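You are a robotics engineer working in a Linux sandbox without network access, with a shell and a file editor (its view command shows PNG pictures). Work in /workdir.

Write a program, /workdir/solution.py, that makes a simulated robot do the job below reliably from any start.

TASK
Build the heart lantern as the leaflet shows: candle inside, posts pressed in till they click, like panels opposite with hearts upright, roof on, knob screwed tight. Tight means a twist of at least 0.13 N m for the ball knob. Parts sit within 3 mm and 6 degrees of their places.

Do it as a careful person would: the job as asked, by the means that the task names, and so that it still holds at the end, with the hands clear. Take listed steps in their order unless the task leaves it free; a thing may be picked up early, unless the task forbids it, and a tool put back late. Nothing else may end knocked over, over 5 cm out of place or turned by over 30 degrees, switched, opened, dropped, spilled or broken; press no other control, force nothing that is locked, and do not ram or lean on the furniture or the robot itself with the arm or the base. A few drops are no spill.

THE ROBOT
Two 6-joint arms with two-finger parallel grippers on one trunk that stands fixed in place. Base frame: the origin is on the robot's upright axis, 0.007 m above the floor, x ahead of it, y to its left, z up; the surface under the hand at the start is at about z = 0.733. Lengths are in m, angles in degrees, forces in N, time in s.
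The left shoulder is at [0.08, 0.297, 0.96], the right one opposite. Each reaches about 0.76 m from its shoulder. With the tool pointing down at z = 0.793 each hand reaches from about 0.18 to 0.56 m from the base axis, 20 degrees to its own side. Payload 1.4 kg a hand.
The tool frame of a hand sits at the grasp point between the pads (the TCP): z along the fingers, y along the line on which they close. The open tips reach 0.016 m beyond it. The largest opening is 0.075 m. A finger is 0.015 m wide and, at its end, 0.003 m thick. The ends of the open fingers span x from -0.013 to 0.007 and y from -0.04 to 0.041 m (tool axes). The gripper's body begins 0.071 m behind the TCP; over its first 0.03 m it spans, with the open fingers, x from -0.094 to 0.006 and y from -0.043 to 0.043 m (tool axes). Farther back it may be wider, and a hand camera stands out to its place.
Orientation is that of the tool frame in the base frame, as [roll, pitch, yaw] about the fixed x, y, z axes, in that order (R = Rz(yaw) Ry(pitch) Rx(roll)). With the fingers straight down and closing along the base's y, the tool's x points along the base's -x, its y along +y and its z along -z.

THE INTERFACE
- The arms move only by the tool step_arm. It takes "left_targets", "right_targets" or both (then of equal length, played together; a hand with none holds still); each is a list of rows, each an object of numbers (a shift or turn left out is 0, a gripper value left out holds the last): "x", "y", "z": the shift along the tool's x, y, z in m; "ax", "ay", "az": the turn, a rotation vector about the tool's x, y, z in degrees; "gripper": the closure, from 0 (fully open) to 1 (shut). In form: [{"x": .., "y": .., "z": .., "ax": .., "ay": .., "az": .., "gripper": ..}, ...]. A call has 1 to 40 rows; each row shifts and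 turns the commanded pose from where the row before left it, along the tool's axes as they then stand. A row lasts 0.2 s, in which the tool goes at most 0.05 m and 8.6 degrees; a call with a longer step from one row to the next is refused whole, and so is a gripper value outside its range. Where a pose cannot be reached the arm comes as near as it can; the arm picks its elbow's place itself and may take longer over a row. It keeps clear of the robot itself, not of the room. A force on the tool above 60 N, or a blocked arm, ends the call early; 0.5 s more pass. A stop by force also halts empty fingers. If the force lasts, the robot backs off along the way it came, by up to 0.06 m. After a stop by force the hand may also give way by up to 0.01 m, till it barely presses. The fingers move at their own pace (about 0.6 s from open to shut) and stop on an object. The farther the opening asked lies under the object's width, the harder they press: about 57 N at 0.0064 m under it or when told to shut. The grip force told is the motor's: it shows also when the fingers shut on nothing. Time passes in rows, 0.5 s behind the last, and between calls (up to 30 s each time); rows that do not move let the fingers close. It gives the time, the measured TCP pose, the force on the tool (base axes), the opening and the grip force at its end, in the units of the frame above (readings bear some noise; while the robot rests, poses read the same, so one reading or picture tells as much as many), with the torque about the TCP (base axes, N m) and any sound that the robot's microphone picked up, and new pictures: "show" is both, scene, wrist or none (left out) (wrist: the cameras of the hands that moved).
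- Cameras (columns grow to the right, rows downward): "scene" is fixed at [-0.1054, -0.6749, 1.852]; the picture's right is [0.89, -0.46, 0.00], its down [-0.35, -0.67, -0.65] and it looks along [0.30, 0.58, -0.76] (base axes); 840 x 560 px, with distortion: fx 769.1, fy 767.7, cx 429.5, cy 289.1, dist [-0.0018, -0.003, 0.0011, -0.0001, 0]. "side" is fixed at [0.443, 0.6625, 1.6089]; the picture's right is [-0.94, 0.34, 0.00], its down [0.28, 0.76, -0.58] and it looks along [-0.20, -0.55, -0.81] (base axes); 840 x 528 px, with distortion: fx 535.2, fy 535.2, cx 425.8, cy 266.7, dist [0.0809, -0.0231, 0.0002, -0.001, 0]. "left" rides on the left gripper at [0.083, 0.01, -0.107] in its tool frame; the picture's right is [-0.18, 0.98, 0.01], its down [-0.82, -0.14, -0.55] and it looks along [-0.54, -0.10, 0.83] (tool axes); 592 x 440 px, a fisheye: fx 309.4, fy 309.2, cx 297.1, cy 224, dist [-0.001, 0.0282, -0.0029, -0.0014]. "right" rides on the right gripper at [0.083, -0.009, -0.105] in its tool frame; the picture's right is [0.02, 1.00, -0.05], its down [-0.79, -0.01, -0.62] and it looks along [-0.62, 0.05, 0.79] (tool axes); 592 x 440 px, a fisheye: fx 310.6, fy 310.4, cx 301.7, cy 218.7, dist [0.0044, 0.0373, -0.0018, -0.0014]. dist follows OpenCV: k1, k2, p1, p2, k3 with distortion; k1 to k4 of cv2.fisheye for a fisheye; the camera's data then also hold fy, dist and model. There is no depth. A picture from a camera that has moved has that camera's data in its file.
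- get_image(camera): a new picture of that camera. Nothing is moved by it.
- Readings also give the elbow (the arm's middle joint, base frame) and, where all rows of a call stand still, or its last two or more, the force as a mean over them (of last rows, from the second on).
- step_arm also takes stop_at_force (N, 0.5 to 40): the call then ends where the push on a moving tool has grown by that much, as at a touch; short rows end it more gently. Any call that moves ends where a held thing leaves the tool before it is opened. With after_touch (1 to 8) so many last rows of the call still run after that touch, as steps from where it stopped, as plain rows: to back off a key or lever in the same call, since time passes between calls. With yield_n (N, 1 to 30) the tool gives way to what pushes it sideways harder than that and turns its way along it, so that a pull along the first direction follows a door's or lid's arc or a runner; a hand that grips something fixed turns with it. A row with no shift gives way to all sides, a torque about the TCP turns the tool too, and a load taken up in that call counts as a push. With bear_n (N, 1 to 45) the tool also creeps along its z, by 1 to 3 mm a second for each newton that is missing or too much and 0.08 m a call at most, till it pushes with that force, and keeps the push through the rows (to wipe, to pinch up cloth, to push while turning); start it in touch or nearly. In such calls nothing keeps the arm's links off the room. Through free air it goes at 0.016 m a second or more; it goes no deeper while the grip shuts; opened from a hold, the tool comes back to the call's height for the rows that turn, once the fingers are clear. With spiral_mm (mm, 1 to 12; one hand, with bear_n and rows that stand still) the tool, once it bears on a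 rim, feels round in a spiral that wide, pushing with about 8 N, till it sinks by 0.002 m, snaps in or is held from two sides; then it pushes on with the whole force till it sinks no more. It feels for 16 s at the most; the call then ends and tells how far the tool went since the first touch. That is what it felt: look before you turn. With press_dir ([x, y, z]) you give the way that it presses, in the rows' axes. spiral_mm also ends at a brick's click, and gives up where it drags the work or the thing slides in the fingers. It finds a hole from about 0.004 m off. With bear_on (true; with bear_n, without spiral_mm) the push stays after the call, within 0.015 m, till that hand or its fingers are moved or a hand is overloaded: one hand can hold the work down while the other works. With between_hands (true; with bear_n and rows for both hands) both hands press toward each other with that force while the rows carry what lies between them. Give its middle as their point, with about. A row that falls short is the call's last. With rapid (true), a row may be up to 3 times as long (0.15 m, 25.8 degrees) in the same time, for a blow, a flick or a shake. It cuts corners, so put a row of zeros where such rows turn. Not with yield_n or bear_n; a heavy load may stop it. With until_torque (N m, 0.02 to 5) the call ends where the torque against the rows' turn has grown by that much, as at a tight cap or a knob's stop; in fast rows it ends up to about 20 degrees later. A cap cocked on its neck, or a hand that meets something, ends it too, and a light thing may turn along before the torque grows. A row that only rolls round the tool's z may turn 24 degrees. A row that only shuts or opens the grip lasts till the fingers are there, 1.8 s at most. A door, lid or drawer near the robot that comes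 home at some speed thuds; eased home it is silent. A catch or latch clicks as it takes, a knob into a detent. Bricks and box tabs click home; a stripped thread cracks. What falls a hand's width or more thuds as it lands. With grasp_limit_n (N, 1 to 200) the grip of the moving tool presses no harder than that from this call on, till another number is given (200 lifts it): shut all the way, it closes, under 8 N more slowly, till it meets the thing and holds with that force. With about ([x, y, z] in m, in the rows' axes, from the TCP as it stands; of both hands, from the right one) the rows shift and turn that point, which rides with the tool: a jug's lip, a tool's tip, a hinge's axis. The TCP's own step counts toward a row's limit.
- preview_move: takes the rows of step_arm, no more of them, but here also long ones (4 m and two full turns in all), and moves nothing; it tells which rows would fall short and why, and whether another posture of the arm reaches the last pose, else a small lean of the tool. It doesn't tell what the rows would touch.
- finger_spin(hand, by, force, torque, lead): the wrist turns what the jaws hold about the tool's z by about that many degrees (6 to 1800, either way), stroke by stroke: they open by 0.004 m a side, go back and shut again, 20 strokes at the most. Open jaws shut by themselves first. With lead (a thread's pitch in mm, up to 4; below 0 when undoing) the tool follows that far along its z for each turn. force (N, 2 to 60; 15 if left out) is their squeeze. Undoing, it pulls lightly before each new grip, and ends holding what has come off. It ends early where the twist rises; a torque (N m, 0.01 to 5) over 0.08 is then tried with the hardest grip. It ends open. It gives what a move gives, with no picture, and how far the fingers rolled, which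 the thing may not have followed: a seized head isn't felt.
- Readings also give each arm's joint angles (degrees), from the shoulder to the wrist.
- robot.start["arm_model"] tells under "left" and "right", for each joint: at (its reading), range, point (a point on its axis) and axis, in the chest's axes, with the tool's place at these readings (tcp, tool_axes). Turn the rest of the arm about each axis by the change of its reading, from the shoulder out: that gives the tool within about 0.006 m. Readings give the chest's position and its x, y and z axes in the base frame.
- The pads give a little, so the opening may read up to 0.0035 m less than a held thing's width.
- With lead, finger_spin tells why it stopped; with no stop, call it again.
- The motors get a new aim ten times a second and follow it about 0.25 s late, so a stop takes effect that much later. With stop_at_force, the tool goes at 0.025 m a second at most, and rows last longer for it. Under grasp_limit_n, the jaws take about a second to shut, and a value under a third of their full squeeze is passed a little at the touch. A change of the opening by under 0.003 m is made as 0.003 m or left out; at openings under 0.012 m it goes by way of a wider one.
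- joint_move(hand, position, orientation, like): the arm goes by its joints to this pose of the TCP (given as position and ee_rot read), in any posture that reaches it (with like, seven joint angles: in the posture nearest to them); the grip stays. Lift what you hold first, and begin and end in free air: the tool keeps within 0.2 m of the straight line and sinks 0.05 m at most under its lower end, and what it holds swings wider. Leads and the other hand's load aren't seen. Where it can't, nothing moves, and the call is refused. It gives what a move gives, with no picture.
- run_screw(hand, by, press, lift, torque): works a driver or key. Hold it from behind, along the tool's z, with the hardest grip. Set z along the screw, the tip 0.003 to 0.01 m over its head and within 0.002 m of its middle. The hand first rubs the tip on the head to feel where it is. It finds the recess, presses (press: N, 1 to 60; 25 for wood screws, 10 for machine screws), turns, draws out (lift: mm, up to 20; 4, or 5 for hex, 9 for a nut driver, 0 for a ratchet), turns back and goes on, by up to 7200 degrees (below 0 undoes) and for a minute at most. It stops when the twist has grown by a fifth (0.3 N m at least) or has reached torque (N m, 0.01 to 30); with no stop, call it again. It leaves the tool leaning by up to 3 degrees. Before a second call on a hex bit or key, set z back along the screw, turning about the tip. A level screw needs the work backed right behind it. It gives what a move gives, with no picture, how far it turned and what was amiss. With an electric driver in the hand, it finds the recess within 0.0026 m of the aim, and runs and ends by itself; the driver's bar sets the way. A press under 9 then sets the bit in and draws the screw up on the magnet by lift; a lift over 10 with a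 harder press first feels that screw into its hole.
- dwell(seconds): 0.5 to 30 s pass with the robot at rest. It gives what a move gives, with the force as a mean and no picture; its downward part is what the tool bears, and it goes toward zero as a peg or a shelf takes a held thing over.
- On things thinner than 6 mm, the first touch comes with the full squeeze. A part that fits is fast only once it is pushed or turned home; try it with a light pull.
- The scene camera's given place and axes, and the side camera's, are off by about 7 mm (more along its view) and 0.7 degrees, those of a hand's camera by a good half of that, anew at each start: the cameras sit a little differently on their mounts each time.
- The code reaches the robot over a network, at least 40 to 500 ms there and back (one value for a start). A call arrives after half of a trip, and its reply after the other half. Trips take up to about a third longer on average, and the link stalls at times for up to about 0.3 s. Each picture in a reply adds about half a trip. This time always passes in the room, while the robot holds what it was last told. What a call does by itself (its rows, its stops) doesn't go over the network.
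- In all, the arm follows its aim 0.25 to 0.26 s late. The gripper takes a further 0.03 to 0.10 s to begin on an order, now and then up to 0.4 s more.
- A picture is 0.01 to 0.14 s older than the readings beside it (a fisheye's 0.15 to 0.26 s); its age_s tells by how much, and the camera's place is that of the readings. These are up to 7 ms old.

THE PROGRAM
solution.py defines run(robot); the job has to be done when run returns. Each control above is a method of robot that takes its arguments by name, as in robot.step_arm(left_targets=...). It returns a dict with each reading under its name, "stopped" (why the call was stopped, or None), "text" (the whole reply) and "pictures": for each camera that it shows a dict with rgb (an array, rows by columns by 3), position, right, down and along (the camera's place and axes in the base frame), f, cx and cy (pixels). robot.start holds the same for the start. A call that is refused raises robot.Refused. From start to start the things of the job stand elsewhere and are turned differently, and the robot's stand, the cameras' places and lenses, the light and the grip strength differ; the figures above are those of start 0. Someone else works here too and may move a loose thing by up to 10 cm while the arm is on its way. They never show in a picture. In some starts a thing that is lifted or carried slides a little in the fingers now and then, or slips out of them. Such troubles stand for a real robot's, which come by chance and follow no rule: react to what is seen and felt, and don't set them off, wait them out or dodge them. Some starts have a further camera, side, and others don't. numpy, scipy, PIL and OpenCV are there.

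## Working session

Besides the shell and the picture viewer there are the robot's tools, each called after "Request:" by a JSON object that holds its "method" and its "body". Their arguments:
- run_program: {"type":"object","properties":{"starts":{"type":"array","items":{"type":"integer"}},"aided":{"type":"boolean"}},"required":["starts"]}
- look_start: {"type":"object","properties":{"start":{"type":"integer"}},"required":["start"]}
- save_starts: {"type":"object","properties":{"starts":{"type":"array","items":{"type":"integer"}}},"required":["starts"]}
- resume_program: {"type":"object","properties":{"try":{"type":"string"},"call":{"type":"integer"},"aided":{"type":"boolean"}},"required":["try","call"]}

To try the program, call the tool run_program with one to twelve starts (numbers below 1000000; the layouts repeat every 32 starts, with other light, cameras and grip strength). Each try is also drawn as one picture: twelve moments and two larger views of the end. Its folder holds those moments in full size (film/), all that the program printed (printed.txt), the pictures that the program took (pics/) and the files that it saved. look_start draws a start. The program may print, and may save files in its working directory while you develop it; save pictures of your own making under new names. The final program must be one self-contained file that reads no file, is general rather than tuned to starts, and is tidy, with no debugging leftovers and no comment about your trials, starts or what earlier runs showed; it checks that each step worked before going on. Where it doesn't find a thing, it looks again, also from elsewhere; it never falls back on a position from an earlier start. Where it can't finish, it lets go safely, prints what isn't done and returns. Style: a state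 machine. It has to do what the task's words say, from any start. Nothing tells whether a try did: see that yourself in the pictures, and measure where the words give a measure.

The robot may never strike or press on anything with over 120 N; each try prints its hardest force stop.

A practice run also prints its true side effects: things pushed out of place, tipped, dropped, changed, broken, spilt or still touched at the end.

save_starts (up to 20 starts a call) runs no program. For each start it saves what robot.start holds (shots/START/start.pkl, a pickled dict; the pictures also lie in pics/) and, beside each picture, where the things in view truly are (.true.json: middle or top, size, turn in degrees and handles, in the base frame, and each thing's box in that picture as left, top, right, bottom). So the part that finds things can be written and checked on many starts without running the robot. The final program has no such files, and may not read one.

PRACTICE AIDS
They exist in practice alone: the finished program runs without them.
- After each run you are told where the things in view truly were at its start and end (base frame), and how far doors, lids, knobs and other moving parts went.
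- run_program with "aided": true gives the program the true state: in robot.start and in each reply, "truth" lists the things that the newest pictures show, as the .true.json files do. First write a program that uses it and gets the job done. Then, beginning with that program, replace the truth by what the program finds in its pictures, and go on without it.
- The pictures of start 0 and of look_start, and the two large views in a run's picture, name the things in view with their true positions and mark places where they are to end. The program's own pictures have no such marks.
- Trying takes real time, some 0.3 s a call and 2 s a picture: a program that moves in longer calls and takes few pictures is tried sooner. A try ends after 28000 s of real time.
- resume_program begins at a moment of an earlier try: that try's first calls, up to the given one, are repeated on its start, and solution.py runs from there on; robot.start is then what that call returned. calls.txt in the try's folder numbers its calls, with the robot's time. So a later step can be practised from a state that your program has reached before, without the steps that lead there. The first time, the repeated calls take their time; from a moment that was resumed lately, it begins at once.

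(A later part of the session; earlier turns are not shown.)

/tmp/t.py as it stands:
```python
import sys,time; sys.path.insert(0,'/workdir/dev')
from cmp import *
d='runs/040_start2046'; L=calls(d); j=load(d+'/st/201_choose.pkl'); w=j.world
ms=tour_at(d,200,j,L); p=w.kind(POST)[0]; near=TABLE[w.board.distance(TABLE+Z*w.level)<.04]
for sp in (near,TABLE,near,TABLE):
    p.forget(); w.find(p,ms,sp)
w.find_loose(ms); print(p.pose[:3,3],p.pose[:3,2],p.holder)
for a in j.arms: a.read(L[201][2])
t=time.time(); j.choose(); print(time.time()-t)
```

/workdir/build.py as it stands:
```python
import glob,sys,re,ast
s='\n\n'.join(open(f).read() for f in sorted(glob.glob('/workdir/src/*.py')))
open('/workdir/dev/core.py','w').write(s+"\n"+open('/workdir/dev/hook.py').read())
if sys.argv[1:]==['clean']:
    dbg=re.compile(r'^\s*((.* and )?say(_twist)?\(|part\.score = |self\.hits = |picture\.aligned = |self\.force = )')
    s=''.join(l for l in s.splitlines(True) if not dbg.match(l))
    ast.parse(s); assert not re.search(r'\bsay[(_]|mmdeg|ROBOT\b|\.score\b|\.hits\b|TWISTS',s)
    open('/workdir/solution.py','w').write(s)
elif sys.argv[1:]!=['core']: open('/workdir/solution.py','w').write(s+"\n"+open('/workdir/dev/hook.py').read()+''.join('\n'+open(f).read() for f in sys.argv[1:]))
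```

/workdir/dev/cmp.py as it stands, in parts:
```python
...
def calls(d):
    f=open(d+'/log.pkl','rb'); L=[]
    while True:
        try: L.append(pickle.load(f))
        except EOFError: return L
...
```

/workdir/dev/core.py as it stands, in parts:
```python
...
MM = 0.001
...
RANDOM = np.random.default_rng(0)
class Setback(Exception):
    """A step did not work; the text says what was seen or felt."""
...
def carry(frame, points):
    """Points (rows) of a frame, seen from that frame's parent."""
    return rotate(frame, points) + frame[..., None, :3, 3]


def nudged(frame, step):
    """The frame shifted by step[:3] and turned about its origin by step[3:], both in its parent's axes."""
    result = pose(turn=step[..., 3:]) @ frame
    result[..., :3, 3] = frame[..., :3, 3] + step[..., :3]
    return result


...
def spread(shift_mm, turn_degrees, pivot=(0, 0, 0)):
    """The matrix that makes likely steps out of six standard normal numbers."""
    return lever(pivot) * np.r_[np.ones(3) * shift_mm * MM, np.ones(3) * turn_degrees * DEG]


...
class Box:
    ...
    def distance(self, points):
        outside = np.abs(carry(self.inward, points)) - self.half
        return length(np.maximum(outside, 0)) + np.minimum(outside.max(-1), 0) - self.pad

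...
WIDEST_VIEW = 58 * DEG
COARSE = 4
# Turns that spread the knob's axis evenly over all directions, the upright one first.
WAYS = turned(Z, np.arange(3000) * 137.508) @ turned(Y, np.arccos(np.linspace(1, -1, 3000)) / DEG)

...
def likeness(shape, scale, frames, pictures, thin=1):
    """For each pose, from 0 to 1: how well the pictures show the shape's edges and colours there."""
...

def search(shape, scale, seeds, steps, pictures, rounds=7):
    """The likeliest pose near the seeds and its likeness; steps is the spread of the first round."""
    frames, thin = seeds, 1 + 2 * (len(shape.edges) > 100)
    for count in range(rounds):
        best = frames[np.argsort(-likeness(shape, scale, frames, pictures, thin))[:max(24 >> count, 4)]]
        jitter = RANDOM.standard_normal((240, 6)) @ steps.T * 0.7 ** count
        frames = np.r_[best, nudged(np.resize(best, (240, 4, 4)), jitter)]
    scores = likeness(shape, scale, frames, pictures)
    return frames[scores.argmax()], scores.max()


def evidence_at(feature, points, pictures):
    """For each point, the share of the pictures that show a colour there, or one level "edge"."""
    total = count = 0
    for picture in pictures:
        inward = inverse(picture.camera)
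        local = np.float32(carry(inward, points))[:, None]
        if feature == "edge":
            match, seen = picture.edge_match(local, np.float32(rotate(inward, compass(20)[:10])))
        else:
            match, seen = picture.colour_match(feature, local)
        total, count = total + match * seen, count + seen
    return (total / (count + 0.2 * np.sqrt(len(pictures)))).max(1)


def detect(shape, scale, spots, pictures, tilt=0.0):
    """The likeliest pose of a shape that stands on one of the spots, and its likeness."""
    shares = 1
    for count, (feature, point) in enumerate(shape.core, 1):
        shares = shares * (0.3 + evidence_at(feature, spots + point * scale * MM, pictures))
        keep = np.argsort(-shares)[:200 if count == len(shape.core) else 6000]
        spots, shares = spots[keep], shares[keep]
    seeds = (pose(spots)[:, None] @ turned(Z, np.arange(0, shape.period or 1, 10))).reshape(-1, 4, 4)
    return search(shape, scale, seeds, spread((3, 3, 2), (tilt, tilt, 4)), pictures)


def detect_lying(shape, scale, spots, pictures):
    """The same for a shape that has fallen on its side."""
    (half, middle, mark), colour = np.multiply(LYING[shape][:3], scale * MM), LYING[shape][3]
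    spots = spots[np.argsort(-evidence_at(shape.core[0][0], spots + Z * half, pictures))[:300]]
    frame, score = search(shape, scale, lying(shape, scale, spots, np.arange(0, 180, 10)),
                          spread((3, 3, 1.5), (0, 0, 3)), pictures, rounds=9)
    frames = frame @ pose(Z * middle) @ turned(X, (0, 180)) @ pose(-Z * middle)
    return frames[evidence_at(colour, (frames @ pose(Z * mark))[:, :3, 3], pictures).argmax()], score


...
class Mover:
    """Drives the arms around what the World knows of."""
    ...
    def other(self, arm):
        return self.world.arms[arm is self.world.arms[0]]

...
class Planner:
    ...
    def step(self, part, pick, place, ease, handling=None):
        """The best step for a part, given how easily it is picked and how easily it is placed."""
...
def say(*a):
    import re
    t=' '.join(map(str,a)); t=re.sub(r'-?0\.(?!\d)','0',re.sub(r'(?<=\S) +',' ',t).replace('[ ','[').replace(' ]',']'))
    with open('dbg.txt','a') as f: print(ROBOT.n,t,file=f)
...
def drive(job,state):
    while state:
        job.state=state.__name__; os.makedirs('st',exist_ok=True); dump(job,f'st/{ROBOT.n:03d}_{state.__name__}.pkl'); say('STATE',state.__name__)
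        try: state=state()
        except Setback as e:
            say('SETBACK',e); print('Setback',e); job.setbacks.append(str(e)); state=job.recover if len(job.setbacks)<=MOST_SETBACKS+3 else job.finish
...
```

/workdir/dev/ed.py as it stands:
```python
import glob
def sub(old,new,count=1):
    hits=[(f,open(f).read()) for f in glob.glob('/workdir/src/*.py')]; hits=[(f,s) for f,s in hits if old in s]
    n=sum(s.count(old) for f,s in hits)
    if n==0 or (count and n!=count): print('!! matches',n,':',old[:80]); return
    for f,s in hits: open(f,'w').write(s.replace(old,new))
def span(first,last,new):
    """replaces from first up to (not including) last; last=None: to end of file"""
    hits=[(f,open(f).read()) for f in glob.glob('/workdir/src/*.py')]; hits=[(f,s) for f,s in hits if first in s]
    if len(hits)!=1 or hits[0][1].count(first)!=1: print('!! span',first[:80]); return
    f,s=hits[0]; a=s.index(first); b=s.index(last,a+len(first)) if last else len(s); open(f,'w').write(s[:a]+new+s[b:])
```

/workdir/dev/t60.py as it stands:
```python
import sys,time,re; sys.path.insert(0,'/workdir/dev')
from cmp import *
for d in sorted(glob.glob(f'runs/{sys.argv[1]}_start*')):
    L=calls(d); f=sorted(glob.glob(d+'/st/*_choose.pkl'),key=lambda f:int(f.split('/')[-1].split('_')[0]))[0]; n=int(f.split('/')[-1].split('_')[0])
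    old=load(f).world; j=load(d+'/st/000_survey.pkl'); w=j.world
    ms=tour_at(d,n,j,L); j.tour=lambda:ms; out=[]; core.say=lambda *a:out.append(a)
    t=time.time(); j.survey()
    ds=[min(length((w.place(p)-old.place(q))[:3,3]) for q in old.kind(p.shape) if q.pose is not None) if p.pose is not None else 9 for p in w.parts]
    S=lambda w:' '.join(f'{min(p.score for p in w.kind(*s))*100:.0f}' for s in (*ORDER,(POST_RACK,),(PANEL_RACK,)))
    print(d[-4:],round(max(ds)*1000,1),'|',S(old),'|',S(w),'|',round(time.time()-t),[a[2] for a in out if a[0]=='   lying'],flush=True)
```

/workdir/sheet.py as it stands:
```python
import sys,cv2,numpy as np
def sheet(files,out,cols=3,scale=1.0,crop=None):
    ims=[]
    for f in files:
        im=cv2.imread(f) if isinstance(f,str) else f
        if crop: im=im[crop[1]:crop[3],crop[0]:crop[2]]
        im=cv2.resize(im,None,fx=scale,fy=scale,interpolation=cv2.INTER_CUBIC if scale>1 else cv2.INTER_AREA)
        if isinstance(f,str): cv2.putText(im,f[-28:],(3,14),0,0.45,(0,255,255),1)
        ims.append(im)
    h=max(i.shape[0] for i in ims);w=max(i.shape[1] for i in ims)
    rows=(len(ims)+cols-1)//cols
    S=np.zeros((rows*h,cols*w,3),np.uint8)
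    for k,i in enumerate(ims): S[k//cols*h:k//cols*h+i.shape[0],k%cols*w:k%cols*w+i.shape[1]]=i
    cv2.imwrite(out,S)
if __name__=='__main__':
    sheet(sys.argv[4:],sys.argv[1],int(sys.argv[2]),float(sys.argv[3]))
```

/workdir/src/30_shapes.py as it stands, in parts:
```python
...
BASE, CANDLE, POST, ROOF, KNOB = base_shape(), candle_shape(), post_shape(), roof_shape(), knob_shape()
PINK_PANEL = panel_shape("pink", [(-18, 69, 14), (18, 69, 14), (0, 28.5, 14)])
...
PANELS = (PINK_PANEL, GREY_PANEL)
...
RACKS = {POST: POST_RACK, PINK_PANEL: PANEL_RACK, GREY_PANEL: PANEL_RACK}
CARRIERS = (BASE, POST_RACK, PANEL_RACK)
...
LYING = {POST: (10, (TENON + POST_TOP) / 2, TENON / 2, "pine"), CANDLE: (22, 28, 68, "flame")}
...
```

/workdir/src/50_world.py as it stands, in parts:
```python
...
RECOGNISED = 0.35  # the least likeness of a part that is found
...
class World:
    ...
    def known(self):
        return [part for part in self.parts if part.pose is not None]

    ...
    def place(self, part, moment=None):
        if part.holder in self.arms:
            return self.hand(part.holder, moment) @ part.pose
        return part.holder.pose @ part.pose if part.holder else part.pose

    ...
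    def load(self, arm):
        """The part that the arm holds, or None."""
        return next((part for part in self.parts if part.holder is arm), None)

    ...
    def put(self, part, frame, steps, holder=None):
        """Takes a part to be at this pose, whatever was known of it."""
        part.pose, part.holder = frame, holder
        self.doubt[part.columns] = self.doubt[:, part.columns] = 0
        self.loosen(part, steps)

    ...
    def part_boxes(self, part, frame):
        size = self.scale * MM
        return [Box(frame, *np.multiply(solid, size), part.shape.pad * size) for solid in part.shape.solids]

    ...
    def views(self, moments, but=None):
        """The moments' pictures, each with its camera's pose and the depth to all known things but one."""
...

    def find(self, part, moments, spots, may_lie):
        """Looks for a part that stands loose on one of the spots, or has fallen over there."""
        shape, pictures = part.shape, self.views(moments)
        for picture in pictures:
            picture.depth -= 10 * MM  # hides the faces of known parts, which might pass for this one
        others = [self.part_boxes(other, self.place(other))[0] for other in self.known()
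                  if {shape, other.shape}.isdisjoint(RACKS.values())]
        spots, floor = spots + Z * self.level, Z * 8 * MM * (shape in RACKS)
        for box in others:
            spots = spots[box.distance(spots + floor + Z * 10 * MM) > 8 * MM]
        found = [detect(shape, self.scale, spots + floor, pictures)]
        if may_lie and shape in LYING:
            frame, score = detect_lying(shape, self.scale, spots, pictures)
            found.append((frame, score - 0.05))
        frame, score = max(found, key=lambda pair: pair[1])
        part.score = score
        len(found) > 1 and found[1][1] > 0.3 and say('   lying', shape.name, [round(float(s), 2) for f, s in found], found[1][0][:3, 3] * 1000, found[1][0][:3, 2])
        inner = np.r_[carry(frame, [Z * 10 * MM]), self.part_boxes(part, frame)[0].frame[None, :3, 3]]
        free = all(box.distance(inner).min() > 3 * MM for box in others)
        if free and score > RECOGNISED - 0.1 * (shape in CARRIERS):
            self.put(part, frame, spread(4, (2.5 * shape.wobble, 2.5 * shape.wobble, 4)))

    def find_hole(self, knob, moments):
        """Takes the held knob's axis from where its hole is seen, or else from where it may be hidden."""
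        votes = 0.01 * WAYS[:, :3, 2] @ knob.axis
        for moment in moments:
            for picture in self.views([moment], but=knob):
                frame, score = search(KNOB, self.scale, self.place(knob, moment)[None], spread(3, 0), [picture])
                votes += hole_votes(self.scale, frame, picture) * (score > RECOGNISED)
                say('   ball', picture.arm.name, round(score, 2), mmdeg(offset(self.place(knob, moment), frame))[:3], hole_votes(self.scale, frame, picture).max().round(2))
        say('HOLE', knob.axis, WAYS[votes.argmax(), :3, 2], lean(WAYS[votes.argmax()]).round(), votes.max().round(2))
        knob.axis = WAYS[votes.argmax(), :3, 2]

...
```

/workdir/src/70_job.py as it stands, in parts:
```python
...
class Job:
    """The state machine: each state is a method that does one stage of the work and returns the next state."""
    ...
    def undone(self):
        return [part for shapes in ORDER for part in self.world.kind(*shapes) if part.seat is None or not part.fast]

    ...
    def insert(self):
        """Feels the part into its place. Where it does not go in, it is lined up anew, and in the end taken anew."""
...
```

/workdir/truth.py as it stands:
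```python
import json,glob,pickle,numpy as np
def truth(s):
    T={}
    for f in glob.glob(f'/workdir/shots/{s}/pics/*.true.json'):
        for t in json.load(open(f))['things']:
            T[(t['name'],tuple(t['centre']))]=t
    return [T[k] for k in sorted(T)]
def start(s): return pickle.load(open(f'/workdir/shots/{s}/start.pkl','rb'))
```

```bash
cd /workdir && export OMP_NUM_THREADS=1 OPENBLAS_NUM_THREADS=1 && cat > /tmp/e.py <<'E'
from ed import *
span("def search(shape","def evidence_at(",'''def search(shape, scale, seeds, steps, pictures, rounds=7, taken=()):
    """The likeliest pose near the seeds but off the taken boxes, and its likeness; steps is the first spread."""
    def rated(frames, thin=1):
        scores = likeness(shape, scale, frames, pictures, thin)
        for box in taken:
            scores *= box.distance(carry(frames, [np.mean(shape.solids[0], 0) * scale * MM])[:, 0]) > APART
        return scores

    frames, thin = seeds, 1 + 2 * (len(shape.edges) > 100)
    for count in range(rounds):
        best = frames[np.argsort(-rated(frames, thin))[:max(24 >> count, 4)]]
        jitter = RANDOM.standard_normal((240, 6)) @ steps.T * 0.7 ** count
        frames = np.r_[best, nudged(np.resize(best, (240, 4, 4)), jitter)]
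    scores = rated(frames)
    return frames[scores.argmax()], scores.max()


''')
sub("COARSE = 4\n","COARSE = 4\nAPART = 7 * MM  # the middle of a part keeps at least this far from any other part\n")
sub("def detect(shape, scale, spots, pictures, tilt=0.0):","def detect(shape, scale, spots, pictures, tilt=0.0, taken=()):")
sub("spread((3, 3, 2), (tilt, tilt, 4)), pictures)","spread((3, 3, 2), (tilt, tilt, 4)), pictures, taken=taken)")
sub("def detect_lying(shape, scale, spots, pictures):","def detect_lying(shape, scale, spots, pictures, taken):")
sub("(0, 0, 3)), pictures, rounds=9)","(0, 0, 3)), pictures, 9, taken)")
span("    def find(self, part, moments, spots, may_lie):","    def find_hole(",'''    def find(self, part, moments, spots, may_lie):
        """Looks for a part that stands loose on one of the spots, or has fallen over there."""
        shape, pictures = part.shape, self.views(moments)
        taken = [self.part_boxes(other, self.place(other))[0] for other in self.known()
                 if {shape, other.shape}.isdisjoint(RACKS.values())]
        spots, floor = spots + Z * self.level, Z * 8 * MM * (shape in RACKS)
        for box in taken:
            spots = spots[box.distance(spots + floor + Z * 10 * MM) > APART]
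        found = [detect(shape, self.scale, spots + floor, pictures, taken=taken)]
        if may_lie and shape in LYING:
            frame, score = detect_lying(shape, self.scale, spots, pictures, taken)
            found.append((frame, score - 0.05))
        frame, score = max(found, key=lambda pair: pair[1])
        part.score = score
        len(found) > 1 and say('   lying', shape.name, [round(float(s), 2) for f, s in found], found[1][0][:3, 3] * 1000, found[1][0][:3, 2])
        foot = carry(frame, [Z * 10 * MM])
        if score > RECOGNISED - 0.1 * (shape in CARRIERS) and all(box.distance(foot) > 3 * MM for box in taken):
            self.put(part, frame, spread(4, (2.5 * shape.wobble, 2.5 * shape.wobble, 4)))

''')
E
PYTHONPATH=dev python3 /tmp/e.py; python3 build.py core; sed -i 's/w.find(p,ms,sp)/w.find(p,ms,sp,True)/; s/w.find_loose(ms)/w.find_loose(ms,True)/' /tmp/t.py; python3 /tmp/t.py; (python3 dev/t60.py 039 > /tmp/a.txt 2>&1 &  python3 dev/t60.py 040 > /tmp/b.txt 2>&1; wait); cat /tmp/a.txt /tmp/b.txt
```

```text
   lying post [0.33, 0.6] [517.78  16.21 756.43] [0.01 1.   0.  ]
   lying post [0.32, 0.6] [517.69  16.29 756.56] [0.01 1.   0.  ]
   lying post [0.31, 0.6] [517.41  16.44 756.67] [0.01 1.   0.  ]
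   lying post [0.33, 0.6] [517.3   16.35 756.8 ] [0.01 1.   0.  ]
[0.52 0.02 0.76] [ 0.  1. -0.] None
RAISING post left [ 0.39 -0.2   0.76] lean 90 tilt 80 -2.93 -4.61
0.25496816635131836
2020 0.9 | 80 61 58 79 82 78 61 | 80 61 58 79 82 77 62 | 18 []
2028 1.4 | 82 63 61 81 83 71 69 | 82 62 60 81 83 71 69 | 18 []
2029 0.6 | 75 59 58 79 73 79 69 | 75 59 58 79 73 78 69 | 18 []
2030 0.2 | 83 57 50 78 73 75 69 | 82 57 50 78 73 75 69 | 18 []
2031 0.7 | 78 48 49 71 64 63 65 | 78 48 49 70 64 64 65 | 18 []
2032 0.9 | 83 58 52 78 74 75 72 | 83 58 52 78 73 74 72 | 18 []
2033 4.7 | 69 61 53 77 82 76 69 | 72 62 54 78 85 76 70 | 18 []
2034 0.6 | 49 47 56 75 77 73 67 | 49 48 56 75 78 72 67 | 18 []
2035 3.4 | 61 55 53 83 78 76 72 | 59 49 53 78 71 73 71 | 18 []
2036 0.6 | 81 65 45 79 82 80 68 | 81 65 45 79 82 80 68 | 18 []
2037 0.4 | 70 64 55 80 81 74 65 | 70 64 54 80 81 74 65 | 18 []
2038 0.3 | 60 61 43 83 67 80 68 | 60 60 43 83 67 80 69 | 18 []
2032 0.7 | 83 59 52 79 73 75 72 | 83 58 52 79 73 75 72 | 18 []
2039 0.6 | 50 61 44 79 61 79 68 | 51 61 44 79 61 78 68 | 18 []
2040 6.9 | 53 55 56 73 48 65 63 | 53 62 56 75 52 68 63 | 19 []
2041 0.5 | 73 53 60 66 71 74 70 | 74 52 60 66 72 74 70 | 18 []
2042 2.4 | 57 48 60 80 78 73 71 | 56 52 58 79 76 74 71 | 18 []
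2043 4.5 | 78 50 58 73 69 68 67 | 78 50 57 73 67 67 66 | 18 []
2044 1.7 | 76 54 53 75 73 71 71 | 77 52 54 75 73 70 71 | 19 []
2045 0.7 | 52 50 54 70 79 78 69 | 53 50 54 70 79 78 69 | 18 []
2046 0.9 | 72 57 58 82 71 78 72 | 72 57 58 82 71 78 72 | 19 []
2047 6.0 | 64 60 52 81 46 67 70 | 61 61 49 80 46 67 66 | 18 []
2064 1.6 | 82 64 49 83 78 74 71 | 82 64 49 83 78 74 71 | 18 []
2068 0.1 | 75 54 55 81 75 77 70 | 75 55 55 81 75 78 69 | 18 []
```

```bash
cd /workdir && cat > dev/x_drop.py <<'E'
# practice only: lets a carried part fall part way along its travel
DROPS={CANDLE:[1],POST:[1,6]}; UNTIL=PANELS
_rng=np.random.default_rng(); _count={}; _follow=Mover.follow; _line_up=Job.line_up; _armed=[]
def line_up(self):
    s=self.step.part.shape; s=PINK_PANEL if s in PANELS else s; _count[s]=_count.get(s,0)+1
    _armed[:]=[self.step.arm]*(_count[s] in DROPS.get(s,()))
    return _line_up(self)
def follow(self,arm,commands,gap=None):
    if arm in _armed:
        _armed.clear(); n=max(1,int(len(commands)*_rng.uniform(.3,1))); say('INJECT',self.world.load(arm).shape.name,n,len(commands),(commands[n-1]@self.world.load(arm).pose)[:3,3]*1000)
        _follow(self,arm,commands[:n]); _follow(self,arm,(list(commands[n:])+[commands[-1]]*2)[:2],arm.gap+.008); _follow(self,arm,[arm.command]*4); _follow(self,arm,[arm.command]*4,0)
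        raise Setback('injected drop')
    return _follow(self,arm,commands,gap)
Job.line_up=line_up; Mover.follow=follow; _choose=Job.choose
def choose(self):
    if self.undone() and self.undone()[0].shape in UNTIL: say('REACHED'); return None
    return _choose(self)
Job.choose=choose
MOST_SETBACKS=6
def _run(robot):
    job=Job(robot); drive(job,job.survey)
E
python3 build.py dev/x_drop.py
```

```text
(no output)
```

Request:
{"method": "run_program", "body": {"starts": [3012,3013,3014,3015,3016,3017], "aided": true}}

```text
start 3012: the program ran to its end; ended at 1042 s after 510 calls; force stops 0; side effects: none; picture: runs/043_start3012/film.png
truly, at the start (base frame, m): lantern base middle [0.418, 0.052, 0.773], turned 162.0 degrees; flameless candle middle [0.413, 0.287, 0.798], turned -11.0 degrees; lantern panel middle [0.499, 0.237, 0.823], turned 156.0 degrees; lantern panel middle [0.542, 0.336, 0.823], turned -24.0 degrees; lantern panel middle [0.477, 0.188, 0.823], turned 156.0 degrees; lantern panel middle [0.521, 0.286, 0.823], turned -24.0 degrees; lantern roof middle [0.344, -0.26, 0.793], turned -12.0 degrees; lantern post middle [0.465, -0.331, 0.831], turned -104.0 degrees; lantern post middle [0.485, -0.275, 0.831], turned -110.0 degrees; lantern post middle [0.505, -0.22, 0.831], turned -14.0 degrees; lantern post middle [0.525, -0.165, 0.831], turned 64.0 degrees; ball knob middle [0.305, -0.078, 0.771], turned 69.0 degrees; lantern project board middle [0.44, 0.037, 0.754], turned -98.0 degrees; post rack middle [0.495, -0.248, 0.768], turned 70.0 degrees; panel rack middle [0.51, 0.262, 0.771], turned 66.0 degrees
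truly, at the end (base frame, m): lantern base middle [0.363, 0.068, 0.773], turned -90.0 degrees; flameless candle middle [0.313, 0.107, 0.821], turned 156.0 degrees; lantern panel middle [0.499, 0.237, 0.823], turned 156.0 degrees; lantern panel middle [0.542, 0.336, 0.823], turned -24.0 degrees; lantern panel middle [0.477, 0.188, 0.823], turned 156.0 degrees; lantern panel middle [0.521, 0.286, 0.823], turned -24.0 degrees; lantern roof middle [0.344, -0.26, 0.793], turned -12.0 degrees; lantern post middle [0.465, -0.331, 0.831], turned -104.0 degrees; lantern post middle [0.485, -0.275, 0.831], turned -110.0 degrees; lantern post middle [0.505, -0.22, 0.831], turned -14.0 degrees; lantern post middle [0.525, -0.165, 0.831], turned 64.0 degrees; ball knob middle [0.305, -0.078, 0.771], turned 69.0 degrees; panel rack middle [0.51, 0.262, 0.771], turned 66.0 degrees; post rack middle [0.495, -0.248, 0.768], turned 70.0 degrees
Setback injected drop
Setback the candle is not in sight
Setback the candle is not in sight
Setback the candle is not in sight
Setback the candle is not in sight
Setback the candle is not in sight
Setback the candle is not in sight
Not done: the candle is not in its place.
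Not done: the post is not in its place.
Not done: the post is not in its place.
Not done: the post is not in its place.
Not done: the post is not in its place.
Not done: the pink panel is not in its place.
Not done: the grey panel is not in its place.
Not done: the pink panel is not in its place.
Not done: the grey panel is not in its place.
Not done: the roof is not in its place.
Not done: the knob is not in its place.

start 3013: the program ran to its end; ended at 1430 s after 773 calls; force stops 0; side effects: none; picture: runs/043_start3013/film.png
truly, at the start (base frame, m): lantern base middle [0.405, 0.132, 0.771], turned -57.0 degrees; flameless candle middle [0.303, -0.03, 0.796], turned 133.0 degrees; lantern panel middle [0.384, 0.374, 0.821], turned 100.0 degrees; lantern panel middle [0.422, 0.382, 0.821], turned 99.0 degrees; lantern panel middle [0.266, 0.357, 0.821], turned 99.0 degrees; lantern panel middle [0.316, 0.365, 0.821], turned 99.0 degrees; lantern roof middle [0.355, -0.22, 0.791], turned -84.0 degrees; lantern post middle [0.518, -0.055, 0.829], turned -87.0 degrees; lantern post middle [0.527, -0.113, 0.829], turned -167.0 degrees; lantern post middle [0.536, -0.171, 0.829], turned -75.0 degrees; lantern post middle [0.545, -0.229, 0.829], turned 99.0 degrees; ball knob middle [0.2, 0.134, 0.769], turned -69.0 degrees; lantern project board middle [0.364, 0.103, 0.751], turned -79.0 degrees; panel rack middle [0.343, 0.369, 0.769], turned -171.0 degrees; post rack middle [0.532, -0.142, 0.766], turned -81.0 degrees; lantern leaflet middle [0.685, 0.218, 0.87], turned -92.0 degrees
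truly, at the end (base frame, m): lantern base middle [0.405, 0.132, 0.771], turned -57.0 degrees; flameless candle middle [0.405, 0.131, 0.819], turned -109.0 degrees; lantern panel middle [0.384, 0.374, 0.821], turned 100.0 degrees; lantern panel middle [0.422, 0.382, 0.821], turned 99.0 degrees; lantern panel middle [0.266, 0.357, 0.821], turned 99.0 degrees; lantern panel middle [0.316, 0.365, 0.821], turned 99.0 degrees; lantern roof middle [0.355, -0.22, 0.791], turned -84.0 degrees; lantern post middle [0.419, 0.199, 0.844], turned 33.0 degrees; lantern post middle [0.338, 0.147, 0.832], turned -148.0 degrees; lantern post middle [0.391, 0.064, 0.832], turned -58.0 degrees; lantern post middle [0.473, 0.117, 0.832], turned 122.0 degrees; ball knob middle [0.2, 0.134, 0.769], turned -69.0 degrees; panel rack middle [0.343, 0.369, 0.769], turned -171.0 degrees; lantern project board middle [0.364, 0.103, 0.751], turned -79.0 degrees
Setback injected drop
Setback injected drop
Setback injected drop

start 3014: the program ran to its end; ended at 1361 s after 606 calls; force stops 0; side effects: none; picture: runs/043_start3014/film.png
truly, at the start (base frame, m): lantern base middle [0.347, 0.104, 0.759], turned 171.0 degrees; flameless candle middle [0.544, 0.16, 0.784], turned -68.0 degrees; lantern panel middle [0.404, 0.237, 0.808], turned -58.0 degrees; lantern panel middle [0.449, 0.265, 0.808], turned -58.0 degrees; lantern panel middle [0.539, 0.322, 0.808], turned -58.0 degrees; lantern panel middle [0.499, 0.284, 0.808], turned -58.0 degrees; lantern roof middle [0.36, -0.288, 0.779], turned 43.0 degrees; lantern post middle [0.516, -0.107, 0.816], turned 179.0 degrees; lantern post middle [0.516, -0.165, 0.816], turned -94.0 degrees; lantern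 post middle [0.516, -0.223, 0.816], turned -96.0 degrees; lantern post middle [0.515, -0.281, 0.816], turned 173.0 degrees; ball knob middle [0.696, -0.235, 0.75], turned 56.0 degrees; lantern project board middle [0.421, 0.061, 0.739], turned -91.0 degrees; post rack middle [0.516, -0.194, 0.754], turned -90.0 degrees; panel rack middle [0.471, 0.279, 0.757], turned 32.0 degrees; lantern leaflet middle [0.75, 0.055, 0.858], turned -95.0 degrees
truly, at the end (base frame, m): lantern base middle [0.347, 0.104, 0.759], turned 171.0 degrees; flameless candle middle [0.346, 0.104, 0.807], turned 2.0 degrees; lantern panel middle [0.404, 0.237, 0.808], turned -58.0 degrees; lantern panel middle [0.449, 0.265, 0.808], turned -58.0 degrees; lantern panel middle [0.539, 0.322, 0.808], turned -58.0 degrees; lantern panel middle [0.499, 0.284, 0.808], turned -58.0 degrees; lantern roof middle [0.36, -0.288, 0.779], turned 43.0 degrees; lantern post middle [0.516, -0.107, 0.816], turned 179.0 degrees; lantern post middle [0.515, -0.165, 0.816], turned -95.0 degrees; lantern post middle [0.515, -0.223, 0.816], turned -88.0 degrees; lantern post middle [0.569, -0.189, 0.764], turned 179.0 degrees; ball knob middle [0.696, -0.235, 0.75], turned 56.0 degrees; panel rack middle [0.471, 0.279, 0.757], turned 32.0 degrees; post rack middle [0.515, -0.194, 0.754], turned -91.0 degrees
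Setback injected drop
Setback injected drop
Setback no arm can stand the post up
Setback no arm can stand the post up
Setback the post is not in sight
Setback no arm can stand the post up
Setback no arm can stand the post up
Not done: the post is not in its place.
Not done: the post is not in its place.
Not done: the post is not in its place.
Not done: the post is not in its place.
Not done: the pink panel is not in its place.
Not done: the grey panel is not in its place.
Not done: the pink panel is not in its place.
Not done: the grey panel is not in its place.
Not done: the roof is not in its place.
Not done: the knob is not in its place.

start 3015: the program ran to its end; ended at 888 s after 421 calls; force stops 0; side effects: none; picture: runs/043_start3015/film.png
truly, at the start (base frame, m): lantern base middle [0.339, 0.129, 0.756], turned -18.0 degrees; flameless candle middle [0.185, 0.147, 0.782], turned 19.0 degrees; lantern panel middle [0.317, 0.464, 0.809], turned -168.0 degrees; lantern panel middle [0.317, 0.423, 0.809], turned -169.0 degrees; lantern panel middle [0.354, 0.297, 0.809], turned -168.0 degrees; lantern panel middle [0.341, 0.324, 0.809], turned -157.0 degrees; lantern roof middle [0.378, -0.172, 0.777], turned -102.0 degrees; lantern post middle [0.529, -0.18, 0.817], turned -77.0 degrees; lantern post middle [0.515, -0.12, 0.817], turned 13.0 degrees; lantern post middle [0.501, -0.059, 0.817], turned -173.0 degrees; lantern post middle [0.487, 0.002, 0.817], turned -173.0 degrees; ball knob middle [0.232, 0.027, 0.754], turned 123.0 degrees; panel rack middle [0.336, 0.38, 0.754], turned -78.0 degrees; lantern project board middle [0.343, 0.13, 0.736], turned -80.0 degrees; post rack middle [0.508, -0.089, 0.751], turned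 103.0 degrees; lantern leaflet middle [0.674, 0.221, 0.856], turned -80.0 degrees
truly, at the end (base frame, m): lantern base middle [0.355, 0.128, 0.756], turned -90.0 degrees; flameless candle middle [0.355, 0.127, 0.807], turned 119.0 degrees; lantern panel middle [0.317, 0.464, 0.809], turned -168.0 degrees; lantern panel middle [0.317, 0.423, 0.809], turned -169.0 degrees; lantern panel middle [0.354, 0.297, 0.809], turned -168.0 degrees; lantern panel middle [0.341, 0.324, 0.809], turned -157.0 degrees; lantern roof middle [0.378, -0.172, 0.777], turned -102.0 degrees; lantern post middle [0.302, 0.179, 0.821], turned 0.0 degrees; lantern post middle [0.303, 0.076, 0.821], turned 1.0 degrees; lantern post middle [0.407, 0.077, 0.821], turned -180.0 degrees; lantern post middle [0.406, 0.18, 0.821], turned -180.0 degrees; ball knob middle [0.232, 0.027, 0.754], turned 123.0 degrees; panel rack middle [0.336, 0.38, 0.754], turned -78.0 degrees; lantern project board middle [0.343, 0.13, 0.736], turned -80.0 degrees
Setback injected drop
Setback injected drop

start 3016: the program ran to its end; ended at 1126 s after 542 calls; force stops 0; side effects: none; picture: runs/043_start3016/film.png
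truly, at the start (base frame, m): lantern base middle [0.418, 0.092, 0.764], turned -81.0 degrees; flameless candle middle [0.19, 0.24, 0.791], turned 100.0 degrees; lantern panel middle [0.344, 0.352, 0.819], turned 6.0 degrees; lantern panel middle [0.362, 0.256, 0.819], turned 8.0 degrees; lantern panel middle [0.37, 0.197, 0.819], turned 8.0 degrees; lantern panel middle [0.374, 0.292, 0.819], turned 7.0 degrees; lantern roof middle [0.293, -0.302, 0.786], turned 82.0 degrees; lantern post middle [0.458, -0.301, 0.828], turned 15.0 degrees; lantern post middle [0.449, -0.237, 0.828], turned -166.0 degrees; lantern post middle [0.44, -0.173, 0.828], turned 13.0 degrees; lantern post middle [0.43, -0.109, 0.828], turned 14.0 degrees; ball knob middle [0.334, -0.062, 0.762], turned 33.0 degrees; lantern project board middle [0.334, 0.057, 0.743], turned -86.0 degrees; post rack middle [0.444, -0.205, 0.759], turned 98.0 degrees; panel rack middle [0.358, 0.286, 0.762], turned 98.0 degrees; lantern leaflet middle [0.646, 0.117, 0.865], turned -87.0 degrees
truly, at the end (base frame, m): lantern base middle [0.418, 0.092, 0.764], turned -81.0 degrees; flameless candle middle [0.379, 0.113, 0.822], turned 135.0 degrees; lantern panel middle [0.344, 0.352, 0.819], turned 6.0 degrees; lantern panel middle [0.362, 0.256, 0.819], turned 8.0 degrees; lantern panel middle [0.37, 0.197, 0.819], turned 8.0 degrees; lantern panel middle [0.374, 0.292, 0.819], turned 7.0 degrees; lantern roof middle [0.293, -0.302, 0.786], turned 82.0 degrees; lantern post middle [0.458, -0.301, 0.828], turned 14.0 degrees; lantern post middle [0.449, -0.237, 0.828], turned -166.0 degrees; lantern post middle [0.44, -0.173, 0.828], turned 13.0 degrees; lantern post middle [0.43, -0.109, 0.828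], turned 14.0 degrees; ball knob middle [0.334, -0.062, 0.762], turned 33.0 degrees; panel rack middle [0.358, 0.286, 0.762], turned 98.0 degrees; post rack middle [0.444, -0.205, 0.759], turned 98.0 degrees
Setback injected drop
Setback the candle is not in sight
Setback the candle is not in sight
Setback the candle is not where it was
Setback the candle is not where it was
Setback the candle is not where it was
Setback the candle is not where it was
Not done: the candle is not in its place.
Not done: the post is not in its place.
Not done: the post is not in its place.
Not done: the post is not in its place.
Not done: the post is not in its place.
Not done: the pink panel is not in its place.
Not done: the grey panel is not in its place.
Not done: the pink panel is not in its place.
Not done: the grey panel is not in its place.
Not done: the roof is not in its place.
Not done: the knob is not in its place.

start 3017: the program ran to its end; ended at 1469 s after 676 calls; force stops 0; side effects: none; picture: runs/043_start3017/film.png
truly, at the start (base frame, m): lantern base middle [0.575, 0.067, 0.762], turned 161.0 degrees; flameless candle middle [0.479, 0.157, 0.786], turned 4.0 degrees; lantern panel middle [0.546, 0.352, 0.811], turned 153.0 degrees; lantern panel middle [0.518, 0.221, 0.811], turned -14.0 degrees; lantern panel middle [0.523, 0.25, 0.811], turned 155.0 degrees; lantern panel middle [0.539, 0.308, 0.811], turned -11.0 degrees; lantern roof middle [0.32, -0.173, 0.781], turned -139.0 degrees; lantern post middle [0.478, -0.097, 0.819], turned -84.0 degrees; lantern post middle [0.491, -0.154, 0.819], turned -167.0 degrees; lantern post middle [0.503, -0.211, 0.819], turned 18.0 degrees; lantern post middle [0.515, -0.268,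 0.819], turned -82.0 degrees; ball knob middle [0.397, 0.121, 0.76], turned 152.0 degrees; post rack middle [0.497, -0.183, 0.757], turned -78.0 degrees; lantern project board middle [0.47, 0.069, 0.742], turned -103.0 degrees; panel rack middle [0.538, 0.298, 0.76], turned 76.0 degrees
truly, at the end (base frame, m): lantern base middle [0.375, 0.042, 0.762], turned -180.0 degrees; flameless candle middle [0.376, 0.043, 0.81], turned 177.0 degrees; lantern panel middle [0.546, 0.352, 0.811], turned 153.0 degrees; lantern panel middle [0.518, 0.221, 0.811], turned -14.0 degrees; lantern panel middle [0.523, 0.25, 0.811], turned 155.0 degrees; lantern panel middle [0.539, 0.308, 0.811], turned -11.0 degrees; lantern roof middle [0.32, -0.173, 0.781], turned -139.0 degrees; lantern post middle [0.478, -0.097, 0.819], turned -81.0 degrees; lantern post middle [0.49, -0.154, 0.819], turned -167.0 degrees; lantern post middle [0.502, -0.211, 0.819], turned 18.0 degrees; lantern post middle [0.546, -0.064, 0.767], turned -67.0 degrees; ball knob middle [0.368, 0.212, 0.76], turned 147.0 degrees; panel rack middle [0.538, 0.298, 0.76], turned 76.0 degrees; post rack middle [0.496, -0.183, 0.757], turned -78.0 degrees; pink t-shirt middle [0.309, -0.772, 0.766], its own corners (two of the hem, then the upper outer ends) [[0.252, -0.739, 0.74], [0.259, -0.83, 0.74], [0.282, -0.864, 0.739], [0.286, -0.681, 0.739]], the middle of its top edge [0.401, -0.816, 0.74], 20% lying open
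Setback injected drop
Setback injected drop
Setback no arm can stand the post up
Setback no arm can stand the post up
Setback no arm can stand the post up
Setback no arm can stand the post up
Setback no arm can stand the post up
Not done: the post is not in its place.
Not done: the post is not in its place.
Not done: the post is not in its place.
Not done: the post is not in its place.
Not done: the pink panel is not in its place.
Not done: the grey panel is not in its place.
Not done: the pink panel is not in its place.
Not done: the grey panel is not in its place.
Not done: the roof is not in its place.
Not done: the knob is not in its place.
```

```bash
cd /workdir && export OMP_NUM_THREADS=1 && for s in 3012 3014 3015 3016 3017; do echo "== $s"; grep "INJECT\|lying\|RAISING\|ONBASE\|SETBACK" runs/043_start$s/dbg.txt | grep -v injected | head -11 | cut -c1-110; done; echo == 3013; grep "INJECT\|lying\|RAISING\|ONBASE\|SETBACK\|PLAN\|SITS\|SOUND\|pressed\|PECK\|down" runs/043_start3013/dbg.txt | cut -c1-110; python3 - <<'E'
import sys; sys.path.insert(0,'/workdir/dev')
from cmp import *
for s in range(3012,3018):
    L=calls(f'runs/043_start{s}'); seen={}
    for i,(n,k,r) in enumerate(L):
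        for t in r.get('truth') or ():
            if t.get('tilt',0)>8 and ('post' in t['name'] or 'candle' in t['name']) and L[i-1][0]=='dwell' and L[min(i+1,len(L)-1)][0]!='get_image':
                seen.setdefault((t['name'],tuple(np.round(t['centre'],2))),(i,t['centre'],t['tilt']))
    print(s,list(seen.values()))
E
```

```text
== 3012
107 INJECT candle 36 45 [322.58 85.84 827.28]
168 ONBASE 0.1
168    lying candle [0.21, 0.18] [596.45 -138.2 781.37] [-0.03 -1. 0]
168    lying candle [0.25, 0.32] [767.1 130.31 786.29] [-0.43 -0.9 0]
168 SETBACK the candle is not in sight
224 ONBASE 0.09
224    lying candle [0.16, 0.16] [571.2 -337.69 781.47] [0.13 0.99 0]
224    lying candle [0.24, 0.31] [768.14 131.27 784.46] [-0.41 -0.91 0]
224 SETBACK the candle is not in sight
280 ONBASE 0.1
280    lying candle [0.18, 0.17] [572.44 -334.11 779.37] [0.17 0.98 0]
== 3014
72 INJECT candle 16 28 [445.89 146.25 849.68]
133 ONBASE 0.1
133    lying candle [0.33, 0.55] [473.49 196.47 770.19] [0.94 0.35 0]
133 RAISING candle left [0.35 -0.1 0.77] lean 90 tilt 110 -1.91 -2.49
169 RAISING candle left [0.33 -0.06 0.75] lean 0 tilt 55 -0.69 -0.69
259 INJECT post 11 26 [643.21 -160.2 792.33]
320 ONBASE 0.18
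320    lying post [0.3, 0.35] [617.97 -170.87 751.68] [-0.87 -0.5 0]
320 SETBACK no arm can stand the post up
376 ONBASE 0.14
376    lying post [0.32, 0.37] [614.47 -171.82 751.15] [-0.87 -0.5 0]
== 3015
107 INJECT candle 4 12 [240.75 127.21 801.88]
168 ONBASE 0.1
168    lying candle [0.79, 0.28] [216.53 108.08 768.79] [1. -0.03 0]
221 INJECT post 20 21 [293.41 200.86 799.6]
282 ONBASE 0.6
== 3016
70 INJECT candle 19 23 [391.4 99.92 837.16]
131 ONBASE 0.15
131    lying candle [0.22, 0.15] [504.48 174.27 768.81] [0.99 -0.13 0]
131    lying candle [0.26, 0.34] [577.06 299.01 780.5] [-0.23 -0.97 0]
131 SETBACK the candle is not in sight
187 ONBASE 0.15
187    lying candle [0.2, 0.16] [507.64 164.52 765.74] [1. 0.08 0]
187    lying candle [0.34, 0.34] [578.16 306.34 778.79] [-0.18 -0.98 0]
187 SETBACK the candle is not in sight
243 ONBASE 0.15
243    lying candle [0.22, 0.17] [508.18 157.18 766.27] [0.98 0.2 0]
== 3017
144 INJECT candle 12 16 [424.13 69.54 809.79]
205 ONBASE 0.1
205    lying candle [0.4, 0.46] [538.89 178.65 774.01] [0.82 -0.58 0]
205 RAISING candle left [0.57 0.08 0.77] lean 90 tilt 100 -2.0 -3.23
242 RAISING candle right [0.55 0.05 0.75] lean 0 tilt 50 -1.37 -1.37
330 INJECT post 9 23 [557.34 -53.09 832.69]
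390 ONBASE 0.18
390    lying post [0.3, 0.43] [605.63 -45.01 755.1] [-0.79 -0.61 0]
390 SETBACK no arm can stand the post up
446 ONBASE 0.14
446    lying post [0.32, 0.42] [601.56 -43.91 761.42] [-0.9 -0.44 0]
== 3013
54 PLAN candle left seat 0 tilt 15 -0.0
72 INJECT candle 7 10 [389.43 87.41 823.03]
76 SETBACK injected drop
133 ONBASE 0.09
133    lying candle [0.38, 0.56] [373.54 15.6 779.19] [-0.71 -0.7 0]
133 RAISING candle left [0.32 -0.04 0.76] lean 0 tilt 55 -0.55 -0.55
160 STATE set_down
169 PLAN candle left seat 0 tilt 15 -0.0
196    PECK [-1.8 -0.6 -4.9 0.3 0.2 0]
197    down [0.1 -0.3 0.4 0.1 -0.2 -0.3]
203    SITS [-0.19 0.06 0.5 0.19 -0.34 -0.33]
205 PLAN post left seat 0 tilt 45 -0.25
220 INJECT post 18 19 [423.1 193.71 804.96]
224 SETBACK injected drop
281 ONBASE 0.16
281    lying post [0.3, 0.42] [540.3 249.58 763.92] [-0.88 -0.48 0]
281 RAISING post left [0.32 -0.1 0.77] lean 90 tilt 90 -3.0 -4.69
312 STATE set_down
321 RAISING post left [0.51 -0.05 0.77] lean 0 tilt 60 -1.77 -1.77
349    PECK [-6.5 6.5 -12.5 1.1 1.2 0.3]
350    down [-0.2 0.2 -1.1 0 0.2 0.1]
358 PLAN post left seat 0 tilt 45 -0.25
386    PECK [-13.2 1.3 -11.7 0.5 2.6 -0.4]
387    down [-2.1 0.5 -0.8 -0.1 0.3 0]
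393    pressed 21 False
400    SITS [-1.25 1.08 -0.12 -0.18 -0.04 -1.05]
402 PLAN palm left seat 0 tilt 5 -0.05
454    pressed 51 False
461    SITS [-2.01 -7.69 -0.28 -0.03 0.2 3.83]
463 PLAN post left seat 0 tilt 15 -0.0
491    PECK [-5.1 1.2 -8.8 0.4 1.1 0.2]
492    down [-1.2 -0.6 0.1 0 0.3 0.1]
498    pressed 21 False
505    SITS [-0.79 0.18 0.31 -0.19 -0.12 -0.86]
507 PLAN post right seat 1 tilt 30 -0.06
525 INJECT post 15 22 [395.6 74.62 873.38]
529 SETBACK injected drop
585 ONBASE 0.54
585    SITS [-0.06 0.05 1.16 0.06 0 -1.27]
585 PLAN palm left seat 2 tilt 5 -0.05
609 SOUND heard: snap
609    pressed 39 True
616    SITS [0.23 0.72 0.88 -0.29 0.12 -1.08]
618 PLAN post right seat 3 tilt 40 -0.17
646    PECK [-1.4 -0.9 -11.3 -0.6 0.5 0.2]
647    down [-1.1 -0.9 -0.2 0 0.4 0.1]
653    pressed 21 False
660    SITS [0.08 -0.23 1.2 0.03 -0.04 -0.09]
662 PLAN palm left seat 3 tilt 10 -0.09
685 SOUND heard: snap
685    pressed 36 True
692    SITS [-0.2 0.21 0.71 -0.1 -0.24 -0.47]
694 PLAN post right seat 1 tilt 30 -0.06
723    PECK [-1.4 -0.8 -9.9 0 0.6 0]
724    down [-1. -0.4 0.1 -0.3 0.2 0.1]
730    pressed 21 False
737    SITS [-0.01 -0.22 0.96 0.08 0.06 -0.4]
739 PLAN palm left seat 1 tilt 5 -0.05
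764 SOUND heard: snap
764    pressed 39 True
771    SITS [0 -0.1 -0.01 0.02 -0.14 -0.85]
3012 []
3013 [(86, [0.351, -0.016, 0.777], 90), (234, [0.495, 0.22, 0.771], 104), (538, [0.419, 0.2, 0.844], 180)]
3014 [(86, [0.516, 0.207, 0.766], 90), (273, [0.569, -0.189, 0.764], 68)]
3015 []
3016 [(84, [0.379, 0.113, 0.822], 18)]
3017 [(158, [0.566, 0.159, 0.768], 90), (343, [0.546, -0.064, 0.767], 78)]
```

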